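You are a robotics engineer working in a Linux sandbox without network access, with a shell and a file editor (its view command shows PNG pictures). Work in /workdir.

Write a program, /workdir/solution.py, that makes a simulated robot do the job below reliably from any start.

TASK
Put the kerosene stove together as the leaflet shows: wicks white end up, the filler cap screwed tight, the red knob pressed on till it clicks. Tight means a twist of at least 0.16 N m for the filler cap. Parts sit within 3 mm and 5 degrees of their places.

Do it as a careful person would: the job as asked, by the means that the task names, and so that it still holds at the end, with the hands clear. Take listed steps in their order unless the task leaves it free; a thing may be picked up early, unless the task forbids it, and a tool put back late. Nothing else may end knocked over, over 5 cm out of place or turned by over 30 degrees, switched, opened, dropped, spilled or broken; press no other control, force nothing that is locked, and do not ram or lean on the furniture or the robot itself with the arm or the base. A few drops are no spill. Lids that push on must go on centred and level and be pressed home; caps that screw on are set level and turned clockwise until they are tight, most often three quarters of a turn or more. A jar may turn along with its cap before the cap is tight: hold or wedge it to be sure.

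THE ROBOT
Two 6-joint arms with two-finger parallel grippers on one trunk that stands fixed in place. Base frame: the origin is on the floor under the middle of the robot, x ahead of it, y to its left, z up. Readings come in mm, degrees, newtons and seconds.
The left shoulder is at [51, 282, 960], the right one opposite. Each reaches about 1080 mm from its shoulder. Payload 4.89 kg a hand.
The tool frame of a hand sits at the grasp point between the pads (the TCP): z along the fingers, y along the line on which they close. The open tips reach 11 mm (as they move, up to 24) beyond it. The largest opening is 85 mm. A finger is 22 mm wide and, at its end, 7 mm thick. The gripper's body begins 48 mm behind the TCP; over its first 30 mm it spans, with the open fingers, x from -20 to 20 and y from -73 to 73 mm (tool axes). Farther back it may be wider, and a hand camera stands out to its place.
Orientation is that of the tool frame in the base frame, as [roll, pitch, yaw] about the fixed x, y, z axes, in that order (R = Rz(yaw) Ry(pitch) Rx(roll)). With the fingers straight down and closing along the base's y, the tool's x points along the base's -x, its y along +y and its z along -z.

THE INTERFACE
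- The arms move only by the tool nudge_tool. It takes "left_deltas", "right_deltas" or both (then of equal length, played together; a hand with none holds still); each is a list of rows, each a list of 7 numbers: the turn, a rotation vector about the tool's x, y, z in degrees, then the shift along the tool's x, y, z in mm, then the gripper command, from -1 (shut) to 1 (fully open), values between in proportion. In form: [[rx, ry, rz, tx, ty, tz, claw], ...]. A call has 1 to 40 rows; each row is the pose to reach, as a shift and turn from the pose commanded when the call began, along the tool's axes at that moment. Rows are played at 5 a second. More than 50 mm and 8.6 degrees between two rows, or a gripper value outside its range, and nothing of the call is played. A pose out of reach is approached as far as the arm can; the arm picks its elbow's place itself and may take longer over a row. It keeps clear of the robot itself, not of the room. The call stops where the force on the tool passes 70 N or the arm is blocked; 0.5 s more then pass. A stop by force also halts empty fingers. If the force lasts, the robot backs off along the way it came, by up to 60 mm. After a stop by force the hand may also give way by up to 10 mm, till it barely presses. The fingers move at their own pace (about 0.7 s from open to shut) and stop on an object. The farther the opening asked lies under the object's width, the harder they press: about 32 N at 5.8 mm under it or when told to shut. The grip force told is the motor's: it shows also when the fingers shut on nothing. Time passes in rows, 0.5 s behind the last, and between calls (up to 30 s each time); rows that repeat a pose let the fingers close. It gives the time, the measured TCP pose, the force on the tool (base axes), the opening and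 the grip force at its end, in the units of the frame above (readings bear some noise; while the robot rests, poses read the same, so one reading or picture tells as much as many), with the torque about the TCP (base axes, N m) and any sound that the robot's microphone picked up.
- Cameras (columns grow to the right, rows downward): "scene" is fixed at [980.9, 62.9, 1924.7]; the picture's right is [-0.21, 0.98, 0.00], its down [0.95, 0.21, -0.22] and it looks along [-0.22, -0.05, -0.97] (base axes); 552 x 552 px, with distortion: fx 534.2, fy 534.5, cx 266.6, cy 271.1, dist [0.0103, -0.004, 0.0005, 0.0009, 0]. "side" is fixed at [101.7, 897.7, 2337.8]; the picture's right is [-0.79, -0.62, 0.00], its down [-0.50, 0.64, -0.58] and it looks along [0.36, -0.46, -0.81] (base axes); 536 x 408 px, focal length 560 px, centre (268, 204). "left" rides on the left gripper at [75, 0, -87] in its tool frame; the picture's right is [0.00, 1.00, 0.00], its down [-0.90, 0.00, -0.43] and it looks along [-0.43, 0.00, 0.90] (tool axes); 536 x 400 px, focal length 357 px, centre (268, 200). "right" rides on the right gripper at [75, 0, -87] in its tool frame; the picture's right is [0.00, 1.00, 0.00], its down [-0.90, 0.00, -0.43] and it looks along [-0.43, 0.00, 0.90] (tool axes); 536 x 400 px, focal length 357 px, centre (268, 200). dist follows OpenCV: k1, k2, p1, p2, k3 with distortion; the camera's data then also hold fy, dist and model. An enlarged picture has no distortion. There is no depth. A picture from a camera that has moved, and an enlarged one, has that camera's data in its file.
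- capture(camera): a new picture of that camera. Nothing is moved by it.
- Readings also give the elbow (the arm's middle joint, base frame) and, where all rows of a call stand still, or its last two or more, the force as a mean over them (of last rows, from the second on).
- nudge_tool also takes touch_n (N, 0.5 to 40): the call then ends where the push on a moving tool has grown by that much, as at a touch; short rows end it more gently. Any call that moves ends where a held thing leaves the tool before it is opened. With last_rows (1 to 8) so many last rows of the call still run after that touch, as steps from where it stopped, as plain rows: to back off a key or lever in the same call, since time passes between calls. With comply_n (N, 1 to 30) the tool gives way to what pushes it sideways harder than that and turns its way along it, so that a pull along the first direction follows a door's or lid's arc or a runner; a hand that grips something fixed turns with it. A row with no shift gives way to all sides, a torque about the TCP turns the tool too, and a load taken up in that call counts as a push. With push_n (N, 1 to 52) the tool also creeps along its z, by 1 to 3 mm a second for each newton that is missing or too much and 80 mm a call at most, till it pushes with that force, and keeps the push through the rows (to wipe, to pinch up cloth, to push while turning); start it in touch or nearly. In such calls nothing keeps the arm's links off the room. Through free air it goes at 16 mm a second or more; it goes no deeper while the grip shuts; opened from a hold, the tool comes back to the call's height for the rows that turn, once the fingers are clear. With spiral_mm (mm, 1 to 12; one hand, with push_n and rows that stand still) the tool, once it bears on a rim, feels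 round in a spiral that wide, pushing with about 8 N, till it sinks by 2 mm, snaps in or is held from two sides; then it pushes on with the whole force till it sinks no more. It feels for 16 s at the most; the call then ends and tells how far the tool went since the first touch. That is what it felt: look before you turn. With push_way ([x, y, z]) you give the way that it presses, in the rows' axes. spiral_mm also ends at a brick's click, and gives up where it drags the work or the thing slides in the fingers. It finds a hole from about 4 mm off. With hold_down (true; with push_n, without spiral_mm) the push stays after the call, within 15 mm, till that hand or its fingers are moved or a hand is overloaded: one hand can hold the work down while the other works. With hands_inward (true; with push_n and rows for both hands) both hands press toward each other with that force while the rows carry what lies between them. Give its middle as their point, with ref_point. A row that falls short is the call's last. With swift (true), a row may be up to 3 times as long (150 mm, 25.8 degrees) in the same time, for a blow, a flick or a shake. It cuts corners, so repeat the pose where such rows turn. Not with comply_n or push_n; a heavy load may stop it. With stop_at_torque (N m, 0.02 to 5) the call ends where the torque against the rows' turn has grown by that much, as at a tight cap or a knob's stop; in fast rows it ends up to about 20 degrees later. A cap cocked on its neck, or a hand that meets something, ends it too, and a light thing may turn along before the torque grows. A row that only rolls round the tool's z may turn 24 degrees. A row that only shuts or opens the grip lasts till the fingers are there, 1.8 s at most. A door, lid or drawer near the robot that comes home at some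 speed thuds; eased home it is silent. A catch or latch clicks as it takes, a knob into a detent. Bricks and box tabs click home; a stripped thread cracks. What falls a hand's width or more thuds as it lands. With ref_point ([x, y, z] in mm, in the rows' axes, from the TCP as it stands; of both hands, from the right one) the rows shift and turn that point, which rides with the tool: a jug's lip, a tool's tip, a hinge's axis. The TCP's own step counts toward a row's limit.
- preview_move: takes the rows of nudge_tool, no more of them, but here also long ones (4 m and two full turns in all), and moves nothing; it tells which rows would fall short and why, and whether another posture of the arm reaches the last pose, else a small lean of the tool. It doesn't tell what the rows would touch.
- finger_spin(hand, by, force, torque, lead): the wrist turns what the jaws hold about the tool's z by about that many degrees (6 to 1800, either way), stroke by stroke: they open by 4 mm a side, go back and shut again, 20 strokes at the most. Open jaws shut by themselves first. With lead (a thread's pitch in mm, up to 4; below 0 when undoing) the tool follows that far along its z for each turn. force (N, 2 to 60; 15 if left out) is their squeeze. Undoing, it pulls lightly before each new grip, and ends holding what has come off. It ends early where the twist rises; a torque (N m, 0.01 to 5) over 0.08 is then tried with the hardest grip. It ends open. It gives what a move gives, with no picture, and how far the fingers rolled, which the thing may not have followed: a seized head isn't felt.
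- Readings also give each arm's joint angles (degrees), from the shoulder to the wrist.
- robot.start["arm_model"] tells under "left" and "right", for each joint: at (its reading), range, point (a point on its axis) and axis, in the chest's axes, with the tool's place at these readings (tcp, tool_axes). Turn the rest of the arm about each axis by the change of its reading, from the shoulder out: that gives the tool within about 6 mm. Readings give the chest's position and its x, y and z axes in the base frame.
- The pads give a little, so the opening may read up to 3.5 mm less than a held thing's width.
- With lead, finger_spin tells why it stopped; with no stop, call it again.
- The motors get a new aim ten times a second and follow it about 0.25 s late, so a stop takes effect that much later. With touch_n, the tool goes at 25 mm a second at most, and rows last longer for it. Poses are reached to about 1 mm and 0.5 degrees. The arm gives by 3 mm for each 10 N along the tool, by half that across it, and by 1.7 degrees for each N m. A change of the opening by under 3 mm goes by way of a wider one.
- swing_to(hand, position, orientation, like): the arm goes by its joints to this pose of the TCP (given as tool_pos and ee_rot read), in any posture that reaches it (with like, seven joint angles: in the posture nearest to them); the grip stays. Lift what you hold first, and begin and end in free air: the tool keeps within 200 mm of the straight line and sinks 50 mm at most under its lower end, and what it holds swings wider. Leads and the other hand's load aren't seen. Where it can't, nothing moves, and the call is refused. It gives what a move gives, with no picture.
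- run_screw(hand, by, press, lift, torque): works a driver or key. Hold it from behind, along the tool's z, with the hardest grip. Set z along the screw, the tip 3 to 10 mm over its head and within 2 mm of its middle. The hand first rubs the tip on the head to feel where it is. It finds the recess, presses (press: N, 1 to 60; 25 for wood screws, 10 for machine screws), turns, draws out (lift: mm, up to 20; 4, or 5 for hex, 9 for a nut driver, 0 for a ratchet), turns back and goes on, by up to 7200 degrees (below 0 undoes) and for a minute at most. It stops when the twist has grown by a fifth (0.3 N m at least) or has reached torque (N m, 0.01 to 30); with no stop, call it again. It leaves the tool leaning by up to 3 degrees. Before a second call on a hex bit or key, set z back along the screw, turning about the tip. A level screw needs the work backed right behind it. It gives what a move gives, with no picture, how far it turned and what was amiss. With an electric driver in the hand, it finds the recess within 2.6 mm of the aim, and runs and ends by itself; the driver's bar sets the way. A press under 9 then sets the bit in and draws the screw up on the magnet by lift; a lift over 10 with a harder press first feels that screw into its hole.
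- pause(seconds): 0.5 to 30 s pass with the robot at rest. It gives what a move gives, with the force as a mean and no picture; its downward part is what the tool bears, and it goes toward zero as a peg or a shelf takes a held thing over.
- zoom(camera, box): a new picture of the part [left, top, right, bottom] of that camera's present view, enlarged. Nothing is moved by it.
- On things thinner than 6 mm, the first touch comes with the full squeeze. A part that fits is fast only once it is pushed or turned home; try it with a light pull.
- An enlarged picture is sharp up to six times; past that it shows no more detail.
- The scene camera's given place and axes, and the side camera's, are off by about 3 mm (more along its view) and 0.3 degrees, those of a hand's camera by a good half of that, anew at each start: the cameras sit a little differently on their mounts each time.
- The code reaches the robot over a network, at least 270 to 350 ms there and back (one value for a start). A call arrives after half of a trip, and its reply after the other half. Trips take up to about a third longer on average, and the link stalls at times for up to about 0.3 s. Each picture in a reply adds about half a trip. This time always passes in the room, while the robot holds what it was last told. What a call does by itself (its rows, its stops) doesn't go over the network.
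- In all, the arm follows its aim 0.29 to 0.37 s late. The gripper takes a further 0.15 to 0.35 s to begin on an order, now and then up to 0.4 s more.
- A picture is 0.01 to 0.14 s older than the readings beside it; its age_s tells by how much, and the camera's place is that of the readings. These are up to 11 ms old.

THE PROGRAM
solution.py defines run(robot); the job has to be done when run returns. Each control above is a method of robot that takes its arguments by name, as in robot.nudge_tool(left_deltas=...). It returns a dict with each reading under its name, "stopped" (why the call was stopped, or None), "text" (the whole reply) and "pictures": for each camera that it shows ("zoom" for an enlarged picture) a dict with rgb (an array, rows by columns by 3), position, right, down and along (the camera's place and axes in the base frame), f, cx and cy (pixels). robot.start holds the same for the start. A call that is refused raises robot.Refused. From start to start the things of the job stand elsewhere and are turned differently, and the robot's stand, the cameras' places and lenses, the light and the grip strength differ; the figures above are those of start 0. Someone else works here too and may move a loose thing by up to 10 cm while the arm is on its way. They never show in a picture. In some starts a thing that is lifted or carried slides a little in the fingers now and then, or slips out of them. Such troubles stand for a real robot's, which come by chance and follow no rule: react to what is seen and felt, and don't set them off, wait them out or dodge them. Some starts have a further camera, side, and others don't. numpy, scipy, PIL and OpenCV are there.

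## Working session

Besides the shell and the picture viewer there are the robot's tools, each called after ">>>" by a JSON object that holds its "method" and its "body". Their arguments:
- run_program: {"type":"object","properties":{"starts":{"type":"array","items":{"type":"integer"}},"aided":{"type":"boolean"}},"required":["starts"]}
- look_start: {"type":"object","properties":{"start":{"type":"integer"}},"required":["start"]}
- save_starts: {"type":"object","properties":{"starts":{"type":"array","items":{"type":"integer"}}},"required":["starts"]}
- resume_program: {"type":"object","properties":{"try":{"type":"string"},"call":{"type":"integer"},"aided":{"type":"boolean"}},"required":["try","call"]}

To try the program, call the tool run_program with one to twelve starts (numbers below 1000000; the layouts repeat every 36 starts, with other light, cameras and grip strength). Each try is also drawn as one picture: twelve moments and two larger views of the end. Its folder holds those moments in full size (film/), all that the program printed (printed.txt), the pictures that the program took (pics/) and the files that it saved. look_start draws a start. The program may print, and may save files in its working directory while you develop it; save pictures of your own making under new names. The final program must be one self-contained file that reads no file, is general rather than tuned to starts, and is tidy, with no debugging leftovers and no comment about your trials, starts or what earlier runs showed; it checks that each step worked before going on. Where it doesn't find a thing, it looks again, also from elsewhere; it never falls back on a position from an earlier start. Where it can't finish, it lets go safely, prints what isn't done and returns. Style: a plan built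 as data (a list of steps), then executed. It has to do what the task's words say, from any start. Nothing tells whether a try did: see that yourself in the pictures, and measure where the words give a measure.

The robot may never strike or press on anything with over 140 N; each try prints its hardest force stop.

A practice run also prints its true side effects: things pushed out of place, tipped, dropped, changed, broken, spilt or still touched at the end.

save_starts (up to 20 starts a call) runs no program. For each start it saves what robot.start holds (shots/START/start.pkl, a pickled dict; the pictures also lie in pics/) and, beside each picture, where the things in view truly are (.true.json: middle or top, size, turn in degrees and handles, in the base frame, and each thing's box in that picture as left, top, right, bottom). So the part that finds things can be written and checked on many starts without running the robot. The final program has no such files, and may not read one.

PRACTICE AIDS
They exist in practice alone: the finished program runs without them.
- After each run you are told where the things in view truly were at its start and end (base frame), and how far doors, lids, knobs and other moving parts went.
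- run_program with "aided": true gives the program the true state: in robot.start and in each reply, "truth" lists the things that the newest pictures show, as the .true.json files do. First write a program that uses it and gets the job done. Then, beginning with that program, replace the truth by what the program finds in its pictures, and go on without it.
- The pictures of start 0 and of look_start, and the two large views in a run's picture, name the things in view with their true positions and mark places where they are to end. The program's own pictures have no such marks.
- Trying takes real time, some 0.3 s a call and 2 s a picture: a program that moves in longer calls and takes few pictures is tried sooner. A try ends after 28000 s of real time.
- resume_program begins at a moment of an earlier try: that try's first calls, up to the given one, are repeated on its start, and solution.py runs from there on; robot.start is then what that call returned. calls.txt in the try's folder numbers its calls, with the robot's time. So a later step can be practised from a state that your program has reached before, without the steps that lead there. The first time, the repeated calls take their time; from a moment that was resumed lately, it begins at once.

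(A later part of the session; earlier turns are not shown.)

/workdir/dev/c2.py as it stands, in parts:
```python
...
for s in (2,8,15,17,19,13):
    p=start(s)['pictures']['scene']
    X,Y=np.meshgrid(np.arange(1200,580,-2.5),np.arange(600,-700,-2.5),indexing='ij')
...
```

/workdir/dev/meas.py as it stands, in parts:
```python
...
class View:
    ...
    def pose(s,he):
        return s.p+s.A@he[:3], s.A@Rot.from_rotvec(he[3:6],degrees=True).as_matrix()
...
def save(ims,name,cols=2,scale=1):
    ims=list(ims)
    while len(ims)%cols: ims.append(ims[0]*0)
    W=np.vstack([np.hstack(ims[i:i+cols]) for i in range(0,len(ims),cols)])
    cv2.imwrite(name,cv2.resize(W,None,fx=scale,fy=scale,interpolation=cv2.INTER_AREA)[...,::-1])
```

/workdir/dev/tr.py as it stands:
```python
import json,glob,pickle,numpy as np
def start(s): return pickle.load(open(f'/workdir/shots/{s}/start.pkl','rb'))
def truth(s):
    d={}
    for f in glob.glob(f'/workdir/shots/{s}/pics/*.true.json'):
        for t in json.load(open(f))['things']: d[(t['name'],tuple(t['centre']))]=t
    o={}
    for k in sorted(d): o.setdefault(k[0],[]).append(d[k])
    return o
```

```bash
cd /workdir/dev && python - <<'E'
import pickle,cv2,numpy as np
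from meas import save
np.set_printoptions(suppress=True,precision=2,linewidth=150)
M=np.array([[0,1,0],[-0.9025,0,-0.4306],[-0.4306,0,0.9025]]).T
from scipy.spatial.transform import Rotation as Rot
for run in('005','009','011'):
  log=pickle.load(open(f'../runs/{run}_start0/log.pkl','rb'));last=None
  for l in log:
    if l['tag']=='all' or (last is not None and np.allclose(last,l['p'])): continue
    last=l['p']
    p=l['pic'];A=np.array([p['right'],p['down'],p['along']]).T
    print(run,l['hand'][0],l['tag'].ljust(9),Rot.from_matrix(l['R'].T@A@M.T).as_rotvec(degrees=True),p['position']-l['p']-l['R']@[75,0,-87],p['position']-l['p']-A@M.T@[75,0,-87],l['p'].round())
log=pickle.load(open('../runs/005_start0/log.pkl','rb'))
save([log[i]['pic']['rgb'] for i in(15,16,18,38,39,41,50,51,21,24,34,37)],'../pics/a.png',4,0.9)
E
```

```text
005 l tankL     [ 0.08  0.22 -0.09] [ 0.   -2.3   1.29] [-0.   -1.96  1.02] [841.  69. 961.]
005 l tankL     [-0.15  0.14  0.21] [ 0.66 -1.11  0.69] [ 0.56 -1.3   0.51] [825.  26. 961.]
005 l tankL     [-0.07 -0.06 -0.02] [ 0.12 -1.17  0.49] [ 0.21 -1.04  0.61] [765.  73. 932.]
005 l tankL     [ 0.   -0.08 -0.04] [ 0.62 -1.81 -0.28] [ 0.75 -1.81 -0.17] [ 749.   78. 1114.]
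005 l tankL     [-0.   -0.02 -0.01] [ 0.62 -1.24  1.32] [ 0.63 -1.24  1.35] [816.  88. 920.]
005 l tankL     [0.01 0.12 0.1 ] [ 0.14 -1.09  0.75] [-0.06 -1.19  0.58] [826.  50. 914.]
005 l cap       [ 0.04  0.24 -0.24] [ 0.4  -1.61  0.89] [ 0.43 -1.18  0.58] [680.  69. 871.]
005 l cap       [-0.06 -0.06  0.11] [ 1.01 -1.34  0.57] [ 1.1  -1.35  0.67] [653.  26. 864.]
005 l cap       [-0.19  0.01  0.05] [-0.1  -1.54  0.16] [-0.07 -1.31  0.13] [620.  61. 849.]
005 l post      [ 0.23 -0.04 -0.22] [ 0.81 -0.98 -0.25] [ 0.79 -1.06 -0.19] [656. 393. 999.]
005 l post      [-0.17 -0.07 -0.08] [ 0.71 -1.32  0.15] [ 0.45 -1.04  0.26] [656. 337. 999.]
005 l post      [ 0.04  0.06 -0.13] [ 0.44 -1.1  -0.05] [ 0.39 -0.99 -0.16] [584. 365. 972.]
005 l ring      [-0.16  0.14 -0.13] [ 1.   -0.96  0.04] [ 1.25 -0.57 -0.14] [858. 382. 934.]
005 l ring      [-0.12  0.    0.06] [ 0.6  -1.24 -0.36] [ 0.51 -1.2  -0.36] [858. 288. 934.]
005 l ring      [-0.23 -0.17 -0.17] [ 0.65 -1.   -0.12] [ 0.79 -0.43  0.21] [758. 335. 893.]
005 r tankR     [0.01 0.02 0.  ] [-1.4   1.52 -1.13] [-1.38  1.49 -1.15] [841.   0. 954.]
005 r tankR     [-0.23 -0.11 -0.04] [ 0.01  0.24 -1.73] [ 0.33  0.5  -1.55] [802.  67. 954.]
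005 r tankR     [0.35 0.07 0.08] [-0.05  0.43 -0.51] [ 0.22 -0.14 -0.64] [771.   4. 932.]
005 r tankR     [ 0.17 -0.07 -0.19] [-0.69 -0.52 -0.34] [-0.61 -0.49 -0.23] [ 717.  -27. 1093.]
005 r spindle   [ 0.03 -0.06 -0.02] [-0.83  0.38 -1.27] [-0.78  0.43 -1.16] [730.  17. 917.]
005 r spindle   [ 0.19 -0.08 -0.17] [-0.38  0.3  -1.27] [-0.29  0.24 -1.13] [707.  50. 917.]
005 r spindle   [ 0.09  0.02 -0.09] [-0.88 -0.52 -0.53] [-0.88 -0.54 -0.58] [688.  19. 900.]
005 r neck      [ 0.03 -0.07 -0.09] [ 0.62 -0.6  -1.66] [ 0.58 -0.52 -1.55] [830. 100. 928.]
005 r neck      [-0.27 -0.23  0.09] [ 0.32 -0.4  -1.46] [ 0.58 -0.1  -1.08] [798. 145. 928.]
005 r neck      [0.23 0.1  0.09] [ 0.51  1.09 -0.96] [ 0.69  0.65 -1.17] [777. 105. 905.]
005 r wick      [-0.33  0.03 -0.23] [ 0.9  -0.61 -1.41] [ 1.57 -0.16 -1.43] [ 663. -214.  896.]
005 r wick      [0.12 0.1  0.01] [ 0.8   0.71 -1.01] [ 0.89  0.47 -1.13] [ 663. -256.  896.]
005 r wick      [-0.14 -0.2   0.06] [ 1.08  0.3  -1.28] [ 1.17  0.43 -0.89] [ 586. -235.  860.]
005 r knob      [-0.13  0.02 -0.07] [ 1.04  0.13 -0.28] [ 1.28  0.3  -0.3 ] [ 690. -403.  861.]
005 r knob      [ 0.   -0.14  0.03] [ 0.54 -0.93 -1.18] [ 0.68 -0.78 -1.  ] [ 690. -437.  861.]
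005 r knob      [-0.25 -0.23  0.08] [ 0.57 -0.9  -0.56] [ 0.68 -0.63 -0.11] [ 620. -420.  830.]
005 r spreader  [0.12 0.02 0.17] [ 1.11 -0.88 -0.55] [ 0.75 -1.05 -0.58] [ 768. -232.  889.]
005 r spreader  [-0.08 -0.02  0.01] [ 0.71 -0.42 -0.95] [ 0.64 -0.34 -0.91] [ 768. -288.  889.]
005 r spreader  [-0.13  0.07 -0.  ] [ 0.6  -0.6  -0.81] [ 0.56 -0.38 -0.95] [ 678. -260.  845.]
005 r inner     [ 0.05 -0.23 -0.08] [ 0.51 -0.18 -1.75] [ 0.71 -0.47 -1.43] [ 772. -328.  929.]
005 r inner     [-0.18 -0.06 -0.03] [ 1.21 -0.62 -1.15] [ 0.99 -0.4  -1.07] [ 772. -384.  929.]
005 r inner     [-0.21 -0.03 -0.15] [-0.6  -0.5  -1.21] [-0.59  0.01 -1.15] [ 682. -356.  885.]
005 r outer     [-0.05 -0.17 -0.04] [ 1.34  1.19 -1.25] [ 1.56  1.18 -0.97] [ 888. -296.  948.]
005 r outer     [ 0.16 -0.13 -0.21] [ 0.44  0.31 -1.05] [ 0.53  0.43 -0.83] [ 888. -408.  948.]
005 r outer     [-0.21 -0.02  0.11] [ 0.22  0.2  -0.66] [ 0.23  0.38 -0.62] [ 823. -352.  909.]
005 r shield    [-0.08 -0.09 -0.03] [ 1.34  1.98 -1.25] [ 1.52  2.07 -1.1 ] [ 873. -139.  958.]
005 r shield    [ 0.28 -0.09  0.  ] [-0.09 -0.56 -1.35] [ 0.3  -0.76 -1.2 ] [ 892. -250.  958.]
005 r shield    [-0.29 -0.15  0.13] [ 0.22 -0.6  -1.56] [ 0.29 -0.34 -1.28] [ 816. -183.  919.]
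009 r knob      [ 0.05 -0.04  0.01] [ 0.32  0.01 -1.1 ] [ 0.41 -0.04 -1.04] [740.  51. 866.]
009 r knob      [0.05 0.01 0.01] [ 0.36  0.17 -0.87] [ 0.39  0.08 -0.88] [741.  51. 860.]
009 r knob      [ 0.05 -0.05 -0.05] [ 0.24 -0.12 -1.37] [ 0.32 -0.09 -1.3 ] [741.  52. 850.]
009 r knob      [-0.03 -0.   -0.02] [ 0.57 -0.33 -0.9 ] [ 0.55 -0.26 -0.89] [740.  50. 902.]
009 l cap       [-0.02  0.02 -0.04] [ 1.13 -1.17  0.4 ] [ 1.13 -1.08  0.38] [847. 147. 861.]
009 l cap       [-0.02  0.02 -0.04] [ 1.13 -1.17  0.4 ] [ 1.12 -1.08  0.38] [847. 146. 852.]
009 l cap       [-0.02  0.09 -0.05] [ 0.78 -1.03  0.76] [ 0.94 -1.07  0.65] [846. 146. 851.]
009 l cap       [-0.02  0.02 -0.01] [ 1.14 -1.05  0.53] [ 1.2  -1.08  0.51] [847. 147. 848.]
009 l cap       [-0.02 -0.01 -0.04] [ 0.96 -1.24  0.54] [ 0.99 -1.16  0.55] [846. 147. 848.]
009 l cap       [-0.01 -0.01 -0.04] [ 1.16 -1.24 -0.16] [ 1.19 -1.18 -0.14] [846. 147. 930.]
011 r inner     [-0.06 -0.06 -0.05] [-0.21 -0.18 -1.02] [-0.17 -0.02 -0.91] [ 782. -358.  820.]
011 r inner     [-0.04 -0.04 -0.05] [ 0.19 -0.08 -1.52] [ 0.21  0.06 -1.44] [ 782. -359.  959.]
011 r inner     [-0.05 -0.07 -0.03] [ 0.02 -0.14 -1.29] [ 0.05 -0.01 -1.16] [836.  43. 933.]
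011 r inner     [-0.06 -0.06 -0.05] [ 0.66 -0.22 -1.02] [ 0.65 -0.06 -0.93] [835.  42. 927.]
011 r spreader  [-0.02 -0.05 -0.  ] [ 0.09 -0.23 -1.06] [ 0.14 -0.18 -0.97] [ 778. -260.  778.]
011 r spreader  [ 0.05 -0.01  0.03] [ 0.56  0.12 -1.46] [ 0.6   0.02 -1.44] [ 780. -262.  978.]
011 r spreader  [-0.03 -0.02 -0.03] [ 0.19 -0.21 -1.09] [ 0.17 -0.11 -1.05] [836.  44. 960.]
011 r spreader  [ 0.   -0.06 -0.01] [ 0.12 -0.12 -1.19] [ 0.17 -0.09 -1.09] [834.  43. 954.]
011 r outer     [-0.02 -0.01 -0.03] [ 0.38 -0.   -0.96] [ 0.38  0.07 -0.94] [ 957. -404.  839.]
011 r outer     [-0.05 -0.04 -0.02] [ 0.48  0.1  -1.36] [ 0.51  0.21 -1.3 ] [ 958. -404. 1044.]
011 r outer     [ 0.02 -0.06 -0.05] [ 0.16 -0.24 -1.25] [ 0.2  -0.17 -1.15] [856.  -5. 944.]
011 r outer     [ 0.01  0.01 -0.04] [ 0.37 -0.04 -1.12] [ 0.34 -0.01 -1.13] [857.  -4. 939.]
011 r shield    [ 0.03 -0.04 -0.05] [ 0.53 -0.19 -0.99] [ 0.57 -0.16 -0.93] [ 959. -256.  852.]
011 r shield    [-0.02 -0.06 -0.05] [ 0.23 -0.29 -1.49] [ 0.28 -0.18 -1.39] [ 958. -256. 1060.]
011 r shield    [0.01 0.03 0.  ] [ 0.13  0.04 -0.86] [ 0.1   0.02 -0.9 ] [865. -25. 944.]
011 r shield    [-0.03 -0.02 -0.02] [ 0.23 -0.11 -1.12] [ 0.22 -0.03 -1.08] [865. -26. 939.]
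011 l post      [-0.06  0.01 -0.04] [ 0.89 -1.    0.55] [ 0.92 -0.87  0.53] [761. 124. 988.]
```

View /workdir/pics/a.png

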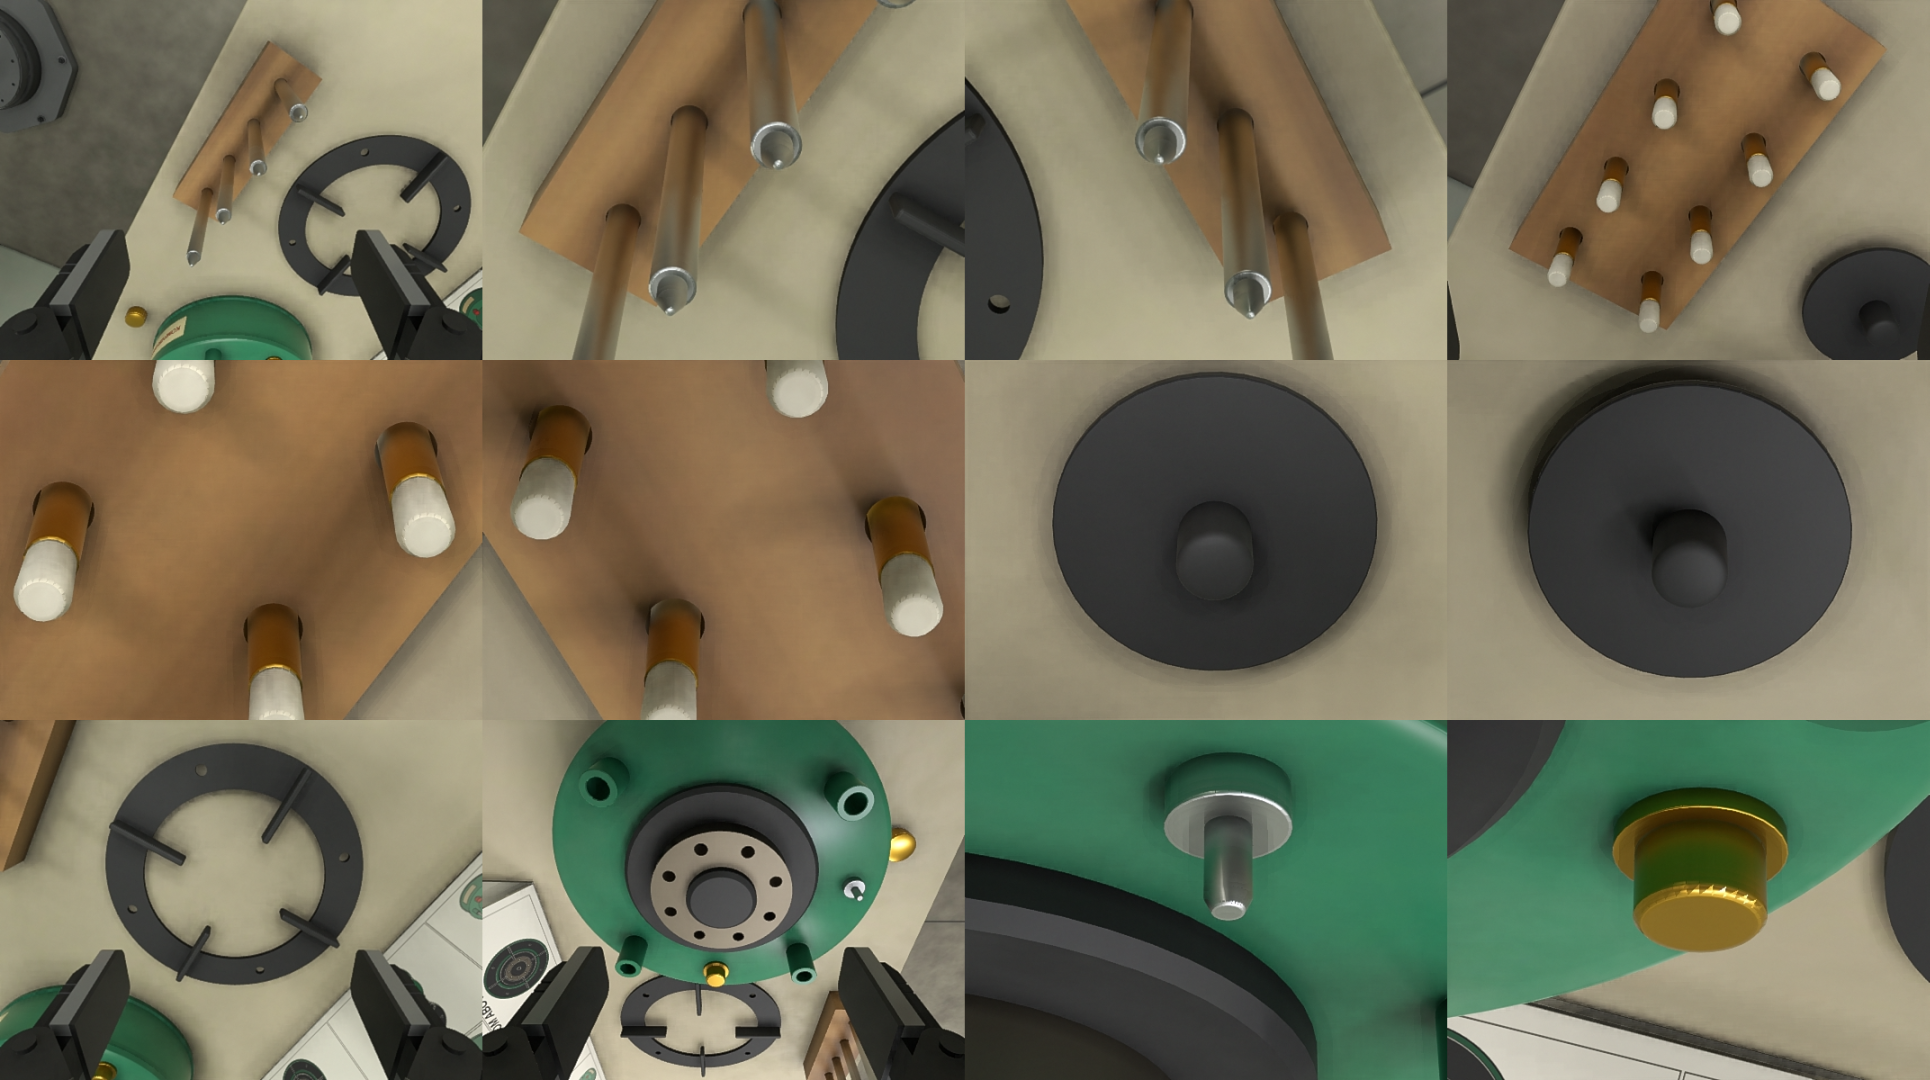

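```bash
mkdir -p /workdir/src && cd /workdir/src && cat > p1_parts.py <<'E'
"""Puts the kerosene stove together in the order of its leaflet.

The fixed camera shows roughly where the parts are. The hand cameras, calibrated on the stove
itself, measure each part before it is gripped, in the hand, and again on its seat.
Lengths are in mm, angles in degrees, forces in N.
"""
from dataclasses import dataclass, field
from typing import Callable

import cv2
import numpy as np
from scipy.ndimage import map_coordinates
from scipy.optimize import least_squares
from scipy.spatial.transform import Rotation

UP = np.array([0.0, 0.0, 1.0])
TABLE = 740.0


class Trouble(Exception):
    """A step did not go as planned; it may be tried again."""


# ------------------------------------------------------------------------------------ geometry

def rotation(vector):
    return Rotation.from_rotvec(vector, degrees=True).as_matrix()


def rotation_vector(matrix):
    return Rotation.from_matrix(matrix).as_rotvec(degrees=True)


def polar(radius, angle, z=0.0):
    angle = np.radians(angle)
    return np.stack(np.broadcast_arrays(radius * np.cos(angle), radius * np.sin(angle), z), -1)


def bearing(vector):
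    return float(np.degrees(np.arctan2(vector[1], vector[0])))


def wrap(angle):
    return (angle + 180.0) % 360.0 - 180.0


def flat(vector):
    """Length of a vector as seen from above."""
    return np.hypot(vector[..., 0], vector[..., 1])


def unit(vector):
    return vector / np.maximum(np.linalg.norm(vector, axis=-1, keepdims=True), 1e-9)


@dataclass(frozen=True)
class Pose:
    p: np.ndarray
    R: np.ndarray = field(default_factory=lambda: np.eye(3))

    def __call__(self, points):
        return self.p + np.asarray(points, float) @ self.R.T

    def __matmul__(self, other):
        return Pose(self(other.p), self.R @ other.R)

    def inverse(self):
        return Pose(-self.p @ self.R, self.R.T)

    def shifted(self, by):
        return Pose(self.p + by, self.R)

    def towards(self, other, share):
        swing = rotation(share * rotation_vector(self.R.T @ other.R))
        return Pose(self.p + share * (other.p - self.p), self.R @ swing)

    @property
    def yaw(self):
        return bearing(self.R[:, 0])

    @property
    def lean(self):
        return float(np.degrees(np.arccos(np.clip(self.R[2, 2], -1, 1))))


def standing(x, y, z=TABLE, yaw=0.0):
    return Pose(np.array([x, y, z], float), rotation(yaw * UP))


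# ------------------------------------------------------------------------------ the parts' shapes
# Each part has its own frame: the origin in the middle of its foot, z along its axis.

ORIGIN = np.zeros(3)
SPINDLE = polar(101.0, 0.0)
NECK = polar(101.0, -90.0)
SOCKETS = polar(102.0, 45.0 + 90.0 * np.arange(4))
WICK_HOLES = polar(39.0, 22.5 + 45.0 * np.arange(8))
WICK_STORE = [np.array([x, y, 5.0]) for y in (-19, 19) for x in (-54, -18, 18, 54)]
POST_STORE = [np.array([x, 0.0, 5.0]) for x in (-69, -23, 23, 69)]


@dataclass(frozen=True)
class Solid:
    """An upright prism: all that lies between two radii from the line a-b."""
    outer: float
    bottom: float
    top: float
    inner: float = 0.0
    a: np.ndarray = field(default_factory=ORIGIN.copy)
    b: np.ndarray = None

    def ends(self):
        return np.array([self.a, self.a if self.b is None else self.b])

    def points(self):
        rims = [polar(self.outer, np.arange(0, 360, 15.0), z) for z in (self.bottom, self.top)]
        return np.vstack([rim + end for rim in rims for end in self.ends()])


def arc(eye, radius, z, side, span, centre=ORIGIN):
    """Part of a level circle, on the side near to the eye (1) or far from it (-1)."""
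    count = int(np.clip(np.radians(span) * radius / 1.2, 8, 36))
    return centre + polar(radius, bearing(side * (eye - centre)) + np.linspace(-span, span, count), z)


def circle(radius, z, centre=ORIGIN):
    return centre + polar(radius, np.linspace(0, 360, int(np.clip(3 * radius, 14, 64)), False), z)


def line(a, b, count=12):
    return np.linspace(a, b, count)


def flanks(eye, radius, bottom, top, centre=ORIGIN, count=12):
    """The two straight edges that an upright cylinder shows to the eye."""
    spread = np.degrees(np.arccos(min(radius / max(flat(eye - centre), 1e-6), 1.0)))
    feet = centre + polar(radius, bearing(eye - centre) + np.array([-spread, spread]))
    return [line(foot + bottom * UP, foot + top * UP, count) for foot in feet]


def tank_outline(eye):
    return ([circle(4.29, 100.3, hole) for hole in WICK_HOLES] + [circle(49.25, 100.3)]
            + [circle(6.16, 105.0, socket) for socket in SOCKETS]
            + [arc(eye, 10.0, 104.6, -1, 80, socket) for socket in SOCKETS]
            + [arc(eye, 71.5, 83.0, -1, 80), arc(eye, 71.5, 75.0, 1, 70)])


def knob_outline(eye):
    return [arc(eye, 12.3, 17.2, -1, 80), arc(eye, 11.5, 18.0, 1, 60), arc(eye, 12.6, 0.3, 1, 65),
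            *flanks(eye, 12.8, 3, 12, count=6)]


def cap_outline(eye):
    return [arc(eye, 13.6, 15.2, -1, 80), arc(eye, 12.8, 16.0, 1, 60), arc(eye, 14.1, 0.3, 1, 65),
            *flanks(eye, 14.2, 3, 11, count=6)]


def wick_outline(eye):
    return [arc(eye, 2.8, 42.0, -1, 65), arc(eye, 4.0, 30.0, 1, 60), arc(eye, 3.4, 0.0, 1, 55),
            *flanks(eye, 4.0, 3, 28), *flanks(eye, 3.8, 32, 39, count=5)]


def post_outline(eye):
    return [arc(eye, 6.0, 135.5, 1, 75), arc(eye, 3.7, 136.0, 1, 60), arc(eye, 5.2, 0.0, 1, 55),
            *flanks(eye, 6.0, 3, 132, count=24)]


def spreader_outline(eye):
    return [arc(eye, 31.0, 11.0, -1, 85), arc(eye, 31.0, 8.2, 1, 80), arc(eye, 6.5, 11.0, 1, 65),
            arc(eye, 6.0, 26.5, -1, 65)]


def tube_outline(outer, inner, height):
    def outline(eye):
        return [arc(eye, outer, height - 0.6, -1, 85), arc(eye, inner, height - 0.4, 1, 80),
                arc(eye, outer - 0.6, 0.0, 1, 60), *flanks(eye, outer - 0.6, 6, height - 8)]
    return outline


def ring_outline(eye):
    curves = [arc(eye, 118.0, 4.7, -1, 85), arc(eye, 118.0, 0.0, 1, 85), arc(eye, 84.0, 4.7, 1, 85),
              arc(eye, 84.0, 0.0, -1, 85)]
    for hole, angle in zip(SOCKETS, range(0, 360, 90)):
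        along, across = polar(1.0, angle), polar(2.5, angle + 90)
        across = across * np.sign(across @ eye)
        curves += [arc(eye, 4.5, 4.7, 1, 80, hole),
                   line(60 * along - across + 21.5 * UP, 78 * along - across + 21.5 * UP, 6),
                   line(60 * along + across + 4.7 * UP, 78 * along + across + 4.7 * UP, 6)]
    return curves


def block_outline(length, width, height):
    def outline(eye):
        corners = np.array([[1, 1], [-1, 1], [-1, -1], [1, -1], [1, 1]]) * [length / 2, width / 2]
        curves = []
        for a, b in zip(corners, corners[1:]):
            z = 0.0 if (eye[:2] - a) @ (a + b) > 0 else height
            curves.append(line([*(0.9 * a + 0.1 * b), z], [*(0.1 * a + 0.9 * b), z], 16))
        return curves
    return outline


# Tints are weights on the logarithms of red, green and blue; a part stands out from the table by 1.
GREEN, RED, BRASS = np.array([-4, 4, 0]), np.array([1.6, -1.6, 0]), np.array([0, 1.8, -1.8])
WOOD, DARK, SLATE = np.array([3, 0, -3]), np.full(3, -0.7), np.array([0, -6, 6])


def probes(tint, radius, z, beside, heights, count=20):
    """Points on a circle that bear the tint, each with points beside it that show the table."""
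    return [(tint, polar(radius, angle, z), [polar(beside, angle, height) for height in heights])
            for angle in np.linspace(0, 360, count, False) + 9]


def tube_probes(tint, radius, height):
    return (probes(tint, radius, height / 2, radius + 5, (0, height), 28)
            + probes(tint, radius, height / 2, radius - 6, (0, height), 10))


def block_probes(length, width, height):
    edge = [(u, v) for u in np.linspace(-1, 1, 6) for v in (-1, 1)]
    edge += [(u, v) for u in (-1, 1) for v in (-0.6, 0, 0.6)]
    return [(WOOD, np.array([u * (length / 2 - 4), v * (width / 2 - 4), height]),
             [np.array([u * (length / 2 + 5), v * (width / 2 + 5), z]) for z in (0, height)])
            for u, v in edge]


@dataclass(frozen=True)
class Grip:
    """How a part is held."""
    tips: float             # height of the finger tips over its foot
    width: float            # opening while it is held
    approach: float         # opening on the way to it
    release: float          # opening that lets it go
    tilts: tuple            # leans of the tool that may be used
    floor: float = -np.inf  # height over its foot that the corners of the tips must clear
    offset: tuple = (0, 0)  # place of the pinch, along the tool's heading and to its left


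@dataclass(frozen=True, eq=False)
class Kind:
    name: str
    solids: list
    outline: Callable
    probes: list = ()
    symmetry: float = 0.0   # turn after which it looks the same; 0 for round things
    grip: Grip = None

    @property
    def radius(self):
        return max(solid.outer + flat(solid.ends()).max() for solid in self.solids)

    @property
    def height(self):
        return max(solid.top for solid in self.solids)

    def points(self):
        return np.vstack([solid.points() for solid in self.solids])


ANY_TILT = (0, 8, 15, 22, 29, 36, 43, 50)
TANK = Kind('tank',
            [Solid(124, 0, 76), Solid(72, 76, 86), Solid(49.5, 86, 100), Solid(24.5, 100, 108),
             Solid(8, 76, 94, a=SPINDLE), Solid(12, 76, 90, a=NECK),
             *(Solid(10, 76, 105, a=socket) for socket in SOCKETS)],
            tank_outline,
            probes(GREEN, 115, 75, 130, (0, 75)) + probes(GREEN, 80, 75, 64, (85,))
            + [(BRASS, NECK + polar(4, a, 89), [NECK + polar(19, a, 76)]) for a in range(0, 360, 45)],
            360, Grip(101, 48.1, 70, 66, ANY_TILT[:4], floor=100))
KNOB = Kind('red knob', [Solid(13, 0, 18)], knob_outline, probes(RED, 8, 15, 19, (0, 18), 12),
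            0, Grip(5, 26.9, 45, 42, ANY_TILT[:5], floor=0.5))
CAP = Kind('filler cap', [Solid(14.4, 0, 16)], cap_outline, probes(BRASS, 9, 13, 20, (0, 16), 12),
           0, Grip(4, 28.6, 47, 44, (0,), floor=0.5))
WICK = Kind('wick', [Solid(4, 0, 42)], wick_outline, grip=Grip(28, 8.0, 22, 17, ANY_TILT[:6]))
POST = Kind('post', [Solid(6, 0, 146)], post_outline, grip=Grip(119, 11.4, 28, 24, ANY_TILT[:6]))
INNER = Kind('inner chimney', [Solid(28, 0, 75, 25)], tube_outline(28, 25.2, 75),
             tube_probes(DARK, 26.5, 75), 0, Grip(55, 55.2, 75, 70, ANY_TILT[:7]))
SPREADER = Kind('flame spreader', [Solid(31, 0, 11), Solid(6.5, 11, 27)], spreader_outline,
                probes(DARK, 26, 11, 36, (11,), 14) + probes(SLATE, 18, 11, 38, (11,), 14),
                0, Grip(14, 13.2, 32, 28, ANY_TILT[:5], floor=11.5))
OUTER = Kind('outer chimney', [Solid(53, 0, 95, 50)], tube_outline(53, 50.2, 95),
             tube_probes(DARK, 51.5, 95), 0, Grip(76, 4.1, 16, 11, ANY_TILT[:4], offset=(0, 51.2)))
SHIELD = Kind('heat shield', [Solid(75.2, 0, 110, 72.3)], tube_outline(75.15, 72.5, 110),
              tube_probes(GREEN, 74, 110), 0, Grip(91, 3.6, 16, 11, ANY_TILT[:4], offset=(0, 73.6)))
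RING = Kind('pan support',
            [Solid(118, 0, 4.7, 84),
             *(Solid(2.5, 4.7, 21.5, a=polar(54, a), b=polar(116, a)) for a in range(0, 360, 90))],
            ring_outline,
            probes(DARK, 113, 5, 123, (0,)) + probes(SLATE, 92, 5, 76, (0,))
            + [(DARK, polar(r, a, 14), [polar(r, a + 14, 0), polar(r, a - 14, 0)])
               for a in range(0, 360, 90) for r in (60, 68, 76)],
            90, Grip(5, 6.0, 24, 20, ANY_TILT[:4], floor=0.5, offset=(-64, 0)))
WICK_BLOCK = Kind('wick block', [Solid(40, 0, 16, a=polar(-46, 0), b=polar(46, 0))],
                  block_outline(146, 76, 16), block_probes(146, 76, 16), 180)
POST_BLOCK = Kind('post block', [Solid(32, 0, 30, a=polar(-74, 0), b=polar(74, 0))],
                  block_outline(194, 60, 30), block_probes(194, 60, 30), 180)


@dataclass(eq=False)
class Thing:
    kind: Kind
    pose: Pose = None
    on: 'Thing' = None      # what it stands in or on, if not the table

    def move(self, pose, things):
        """Takes a new place, and with it all that rests on this thing."""
        for other in things:
            if other.on is self and self.pose is not None:
                other.pose = pose @ self.pose.inverse() @ other.pose
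        self.pose = pose

E
cat > p2_sight.py <<'E'

# ------------------------------------------------------------------------------------- pictures

class View:
    """One picture and the camera that took it."""

    def __init__(self, picture, arm=None):
        self.rgb, self.arm = picture['rgb'], arm
        u, _, vt = np.linalg.svd(np.array([picture['right'], picture['down'], picture['along']]).T)
        self.told = Pose(np.array(picture['position'], float), u @ vt)
        self.focal = np.array([picture['f'], picture.get('fy', picture['f'])])
        self.centre = np.array([picture['cx'], picture['cy']]) - 0.5
        self.distortion = picture.get('dist')
        self.size = np.array(self.rgb.shape[1::-1])
        self.hidden = np.zeros(self.rgb.shape[:2], np.uint8)
        self.tones = np.sqrt(self.rgb.astype(np.float32) + 4) * 16
        self.blurred, self.fields = cv2.GaussianBlur(self.tones, (0, 0), 0.7), {}

    @property
    def camera(self):
        return self.told @ self.arm.mount_error if self.arm else self.told

    def project(self, points, camera=None):
        camera = camera or self.camera
        local = (points - camera.p) @ camera.R
        xy = local[..., :2] / np.maximum(local[..., 2:], 1.0)
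        if self.distortion is not None:
            k1, k2, p1, p2, k3 = self.distortion
            x, y = np.moveaxis(np.clip(xy, -1.5, 1.5), -1, 0)
            r2 = x * x + y * y
            gain = 1 + r2 * (k1 + r2 * (k2 + r2 * k3))
            xy = np.stack([x * gain + 2 * p1 * x * y + p2 * (r2 + 2 * x * x),
                           y * gain + p1 * (r2 + 2 * y * y) + 2 * p2 * x * y], -1)
        return self.centre + self.focal * xy

    def scale(self, point):
        """Pixels to the mm at that point."""
        return self.focal[0] / np.linalg.norm(point - self.told.p)

    def shows(self, pixels):
        spot = np.clip(np.round(pixels).astype(int), 0, self.size - 1)
        inside = np.all((pixels > 3) & (pixels < self.size - 4), -1)
        return inside & (self.hidden[spot[..., 1], spot[..., 0]] == 0)

    def hide(self, points):
        """Marks what a convex body covers."""
        hull = cv2.convexHull(np.clip(self.project(points), -9000, 9000).astype(np.int32))
        cv2.fillConvexPoly(self.hidden, hull, 1)
        cv2.polylines(self.hidden, [hull], True, 1, 5)


class Survey:
    """The table as a picture shows it from above, for finding things by their tints."""
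    STEP, BORDER = 2.0, 70

    def __init__(self, view):
        self.view, self.layers = view, {}
        self.logs = np.log(view.rgb.astype(np.float32) + 6)
        self.xs, self.ys = np.arange(400, 1330, self.STEP), np.arange(-900, 900, self.STEP)
        self.grid = np.stack(np.meshgrid(self.xs, self.ys, 0.0, indexing='ij'), -1)[:, :, 0]
        top = self.rectified(0)
        middle = (np.abs(self.grid[..., 0] - 870) < 200) & (np.abs(self.grid[..., 1]) < 480)
        self.table = np.nanmedian(top[middle], 0)
        self.edge = max(self.near_edge(top[:, np.abs(self.ys - y) < 200]) for y in (-200, 200))

    def rectified(self, z):
        pixels = self.view.project(self.grid + (TABLE + z) * UP).astype(np.float32)
        return cv2.remap(self.logs, pixels[..., 0], pixels[..., 1], cv2.INTER_LINEAR,
                         borderValue=(np.nan,) * 3)

    def near_edge(self, strip):
        """Where the dark floor gives way to the table."""
        rise = np.nan_to_num(strip[4:, :, 1] - strip[:-4, :, 1])
        return self.xs[2:-2][np.median(rise, 1)[self.xs[2:-2] < 800].argmax()]

    def layer(self, tint, z):
        """How strong the tint is at that height, and how much the colour there is the table's."""
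        key = (tuple(tint), z)
        if key not in self.layers:
            logs = np.nan_to_num(self.rectified(z) - self.table, nan=0.0)
            cast = np.hypot(logs[..., 0] - logs[..., 1], logs[..., 1] - logs[..., 2])
            bare = np.clip(1.6 - cast / 0.15, 0.3, 1) if z == 0 or tint is not GREEN else 1 + 0 * cast
            self.layers[key] = logs @ tint.astype(np.float32), bare
        return self.layers[key]

    def window(self, image, offset):
        i, j = self.BORDER + np.round(offset[:2] / self.STEP).astype(int)
        return image[i:i + len(self.xs) - 2 * self.BORDER, j:j + len(self.ys) - 2 * self.BORDER]

    def match(self, kind, yaw):
        total, turn = 0, rotation(yaw * UP)
        for tint, point, beside in kind.probes:
            own, best = self.window(self.layer(tint, point[2])[0], turn @ point), -0.5
            for spot in beside:
                other, bare = (self.window(image, turn @ spot) for image in self.layer(tint, spot[2]))
                best = np.maximum(best, np.minimum(own - other, 1) * bare)
            total = total + best
        return total / len(kind.probes)

    def find(self, kind, others):
        """The best place for such a thing on the table, clear of the others, and its score."""
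        places = self.window(self.grid, ORIGIN) + TABLE * UP
        free = places[..., 0] > self.edge
        for other in others:
            for solid in other.kind.solids[:1]:
                free &= beside_solid(places, solid, other.pose, hollow=False) > 0.7 * kind.solids[0].outer
        best = (-1.0, None)
        for yaw in np.arange(0, kind.symmetry or 1, 4.0):
            score = np.where(free, cv2.blur(self.match(kind, yaw), (3, 3)), -1)
            cell = np.unravel_index(score.argmax(), score.shape)
            if score[cell] > best[0]:
                best = float(score[cell]), standing(*places[cell], yaw)
        return best


def beside_solid(points, solid, pose, hollow=True):
    """How far points lie to the side of a solid, as seen from above."""
    a, b = pose(solid.ends() + [[0, 0, solid.bottom], [0, 0, solid.top]])[:, :2]
    share = np.clip((points[..., :2] - a) @ (b - a) / max((b - a) @ (b - a), 1e-6), 0, 1)
    radius = flat(points[..., :2] - a - share[..., None] * (b - a))
    if hollow and solid.inner and pose.lean < 10:
        return np.maximum(radius - solid.outer, solid.inner - radius)
    return radius - solid.outer

E
cat > ../dev/t1.py <<'E'
import sys,time
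from tr import *
from meas import save
exec(open('../src/p1_parts.py').read()+open('../src/p2_sight.py').read())
names={'tank':'stove tank'}
ims=[];out={}
for s in eval(sys.argv[1]):
    t0=time.time();v=View(start(s)['pictures']['scene']);S=Survey(v);T=truth(s);found=[];txt=f'{s} edge {S.edge}'
    im=cv2.resize(v.rgb,None,fx=2,fy=2,interpolation=cv2.INTER_CUBIC)
    for k in(TANK,SHIELD,RING,WICK_BLOCK,POST_BLOCK,KNOB,CAP,SPREADER,OUTER,INNER):
        sc,p=S.find(k,found);found.append(Thing(k,p));t=T.get(names.get(k.name,k.name))
        sc2,_=S.find(k,found) if len(sys.argv)>2 else (0,0)
        txt+=f' | {k.name[:6]} {sc:.2f}'+(f'/{sc2:.2f}' if sc2 else '')+(f' {(p.p[:2]-t[0]["centre"][:2]).astype(int)}' if t else '')+(f' {wrap(p.yaw-t[0]["yaw"]+90):.0f}' if k is TANK else '')
        for u in v.project(p(np.vstack(k.outline(p.inverse()(v.told.p))))): cv2.circle(im,tuple(np.round(u*2+.5).astype(int)),1,(255,0,255),-1)
    out[s]=(S.edge,{t.kind.name:(t.pose.p,t.pose.yaw) for t in found})
    c=v.project(np.array([850,-50,740.]))*2;M=np.float32([[1,0,450-c[0]],[0,1,330-c[1]]])
    ims.append(cv2.warpAffine(im,M,(900,660)));print(txt,f'{time.time()-t0:.1f}s')
save(ims,'../pics/a.png',4,0.55);pickle.dump(out,open('lay.pkl','wb'))
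E
cd ../dev && python t1.py "range(20)" 2
```

```text
0 edge 624.0 | tank 0.88/0.19 [11 -5] -1 | heat s 0.80/0.31 [12 -5] | pan su 0.95/0.25 | wick b 0.90/0.53 | post b 0.80/0.35 | red kn 1.00/0.21 | filler 0.92/0.25 | flame  0.98/0.33 [14 -2] | outer  0.61/0.37 [ 21 -10] | inner  0.65/0.46 [20  6] 27.5s
1 edge 652.0 | tank 0.87/0.24 [-8  0] 0 | heat s 0.85/0.32 [ 6 -2] | pan su 0.93/0.25 | wick b 0.91/0.53 | post b 0.83/0.35 | red kn 0.99/0.20 | filler 0.94/0.23 | flame  0.98/0.42 [-11   6] | outer  0.62/0.48 [-13   1] | inner  0.85/0.85 [ -12 1076] 22.8s
2 edge 658.0 | tank 0.88/0.26 [-1 11] 2 | heat s 0.90/0.43 [10 -5] | pan su 0.90/0.21 | wick b 0.86/0.48 | post b 0.79/0.34 | red kn 0.83/0.25 | filler 0.99/0.22 | flame  0.94/0.41 [-2  7] | outer  0.71/0.43 [-16  23] | inner  0.78/0.74 [217 -39] 22.9s
3 edge 618.0 | tank 0.88/0.22 [7 1] 1 | heat s 0.74/0.28 [12 -3] | pan su 0.92/0.24 | wick b 0.76/0.48 | post b 0.77/0.32 | red kn 0.99/0.16 | filler 0.92/0.26 | flame  0.96/0.32 [9 0] | outer  0.63/0.54 [ 171 1229] | inner  0.69/0.68 [ 356 1338] 22.6s
4 edge 620.0 | tank 0.87/0.26 [ 6 -8] 0 | heat s 0.91/0.39 [ 20 -19] | pan su 0.95/0.26 | wick b 0.85/0.47 | post b 0.77/0.34 | red kn 0.99/0.23 | filler 0.99/0.22 | flame  0.98/0.47 [ 7 -6] | outer  0.83/0.73 [  28 1127] | inner  0.81/0.76 [409 650] 21.4s
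5 edge 614.0 | tank 0.82/0.25 [6 2] 2 | heat s 0.86/0.41 [ 12 -14] | pan su 0.89/0.27 | wick b 0.81/0.41 | post b 0.61/0.34 | red kn 0.98/0.19 | filler 0.72/0.24 | flame  0.80/0.47 [0 2] | outer  0.76/0.60 [-11  21] | inner  0.84/0.80 [217  92] 21.3s
6 edge 660.0 | tank 0.87/0.26 [0 5] 1 | heat s 0.87/0.34 [14 -6] | pan su 0.95/0.28 | wick b 0.90/0.50 | post b 0.88/0.35 | red kn 0.96/0.18 | filler 0.95/0.17 | flame  0.97/0.52 [-2  7] | outer  0.72/0.70 [-18  22] | inner  0.78/0.76 [191   3] 24.7s
7 edge 610.0 | tank 0.87/0.26 [0 1] 4 | heat s 0.88/0.38 [11 -6] | pan su 0.92/0.33 | wick b 0.88/0.43 | post b 0.72/0.32 | red kn 0.98/0.16 | filler 0.92/0.22 | flame  0.96/0.58 [1 5] | outer  0.61/0.60 [-348 -249] | inner  0.78/0.66 [297 644] 22.1s
8 edge 608.0 | tank 0.87/0.16 [-5  3] -1 | heat s 0.49/0.25 [-3  2] | pan su 0.88/0.26 | wick b 0.72/0.59 | post b 0.76/0.40 | red kn 0.98/0.11 | filler 0.74/0.20 | flame  0.97/0.32 [-1  4] | outer  0.59/0.50 [6 4] | inner  0.67/0.55 [6 4] 21.8s
9 edge 616.0 | tank 0.88/0.25 [ 6 -5] 1 | heat s 0.91/0.61 [23 -3] | pan su 0.93/0.26 | wick b 0.89/0.44 | post b 0.60/0.39 | red kn 0.99/0.22 | filler 0.99/0.28 | flame  0.98/0.29 [ 6 -2] | outer  0.82/0.66 [  15 1175] | inner  0.79/0.77 [ 126 1032] 25.1s
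10 edge 616.0 | tank 0.88/0.22 [5 0] 0 | heat s 0.84/0.30 [18 -4] | pan su 0.96/0.27 | wick b 0.83/0.42 | post b 0.71/0.30 | red kn 0.99/0.13 | filler 0.94/0.24 | flame  0.96/0.47 [5 1] | outer  0.75/0.67 [ 153 1126] | inner  0.89/0.73 [ 109 1014] 22.3s
11 edge 660.0 | tank 0.88/0.22 [2 0] 0 | heat s 0.86/0.35 [18 -8] | pan su 0.95/0.22 | wick b 0.90/0.48 | post b 0.82/0.33 | red kn 0.99/0.24 | filler 1.00/0.22 | flame  0.98/0.35 [ 1 -1] | outer  0.63/0.53 [-11  10] | inner  0.80/0.80 [ 152 1021] 23.5s
12 edge 606.0 | tank 0.86/0.22 [-2  6] 1 | heat s 0.86/0.44 [10  0] | pan su 0.93/0.26 | wick b 0.88/0.48 | post b 0.78/0.34 | red kn 0.97/0.24 | filler 0.78/0.22 | flame  0.96/0.54 [-5  9] | outer  0.74/0.66 [ -18 1106] | inner  0.77/0.64 [334 807] 23.1s
13 edge 608.0 | tank 0.88/0.27 [-2  1] 2 | heat s 0.88/0.36 [ 17 -10] | pan su 0.98/0.24 | wick b 0.90/0.50 | post b 0.86/0.35 | red kn 0.99/0.17 | filler 0.98/0.18 | flame  0.97/0.47 [1 2] | outer  0.66/0.52 [-14  19] | inner  0.75/0.73 [199 -34] 24.5s
14 edge 656.0 | tank 0.86/0.23 [-2 -3] 2 | heat s 0.90/0.39 [11 -4] | pan su 0.93/0.25 | wick b 0.77/0.51 | post b 0.90/0.36 | red kn 0.99/0.16 | filler 0.92/0.23 | flame  0.98/0.38 [-5 -2] | outer  0.69/0.67 [  55 1152] | inner  0.80/0.77 [ 145 1147] 22.3s
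15 edge 608.0 | tank 0.87/0.24 [-2 -5] 0 | heat s 0.88/0.37 [ 0 -9] | pan su 0.92/0.27 | wick b 0.91/0.46 | post b 0.85/0.32 | red kn 0.89/0.22 | filler 0.93/0.25 | flame  0.99/0.51 [-2 -8] | outer  0.66/0.50 [-18   3] | inner  0.84/0.77 [300 369] 20.9s
16 edge 612.0 | tank 0.88/0.22 [-3 -4] -3 | heat s 0.81/0.28 [  9 -12] | pan su 0.93/0.27 | wick b 0.85/0.43 | post b 0.77/0.35 | red kn 0.98/0.21 | filler 0.90/0.23 | flame  0.96/0.39 [-2 -3] | outer  0.65/0.61 [ 17 -20] | inner  0.65/0.61 [-149 1134] 21.6s
17 edge 592.0 | tank 0.88/0.25 [-19   6] 2 | heat s 0.89/0.47 [-4 -6] | pan su 0.94/0.28 | wick b 0.92/0.49 | post b 0.73/0.37 | red kn 0.95/0.20 | filler 0.99/0.26 | flame  0.96/0.48 [-15   8] | outer  0.71/0.57 [-31  26] | inner  0.88/0.78 [262 645] 20.6s
18 edge 658.0 | tank 0.87/0.23 [-2 -1] -0 | heat s 0.89/0.37 [ 13 -16] | pan su 0.91/0.23 | wick b 0.89/0.43 | post b 0.68/0.35 | red kn 0.98/0.17 | filler 0.82/0.25 | flame  0.93/0.44 [-2 -1] | outer  0.72/0.65 [-3  0] | inner  0.85/0.73 [366 768] 20.6s
19 edge 620.0 | tank 0.86/0.22 [8 4] -3 | heat s 0.79/0.34 [18 -7] | pan su 0.95/0.25 | wick b 0.84/0.45 | post b 0.68/0.36 | red kn 1.00/0.17 | filler 0.86/0.23 | flame  0.98/0.35 [9 2] | outer  0.64/0.43 [ 6 16] | inner  0.64/0.64 [ 400 -307] 21.4s
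```

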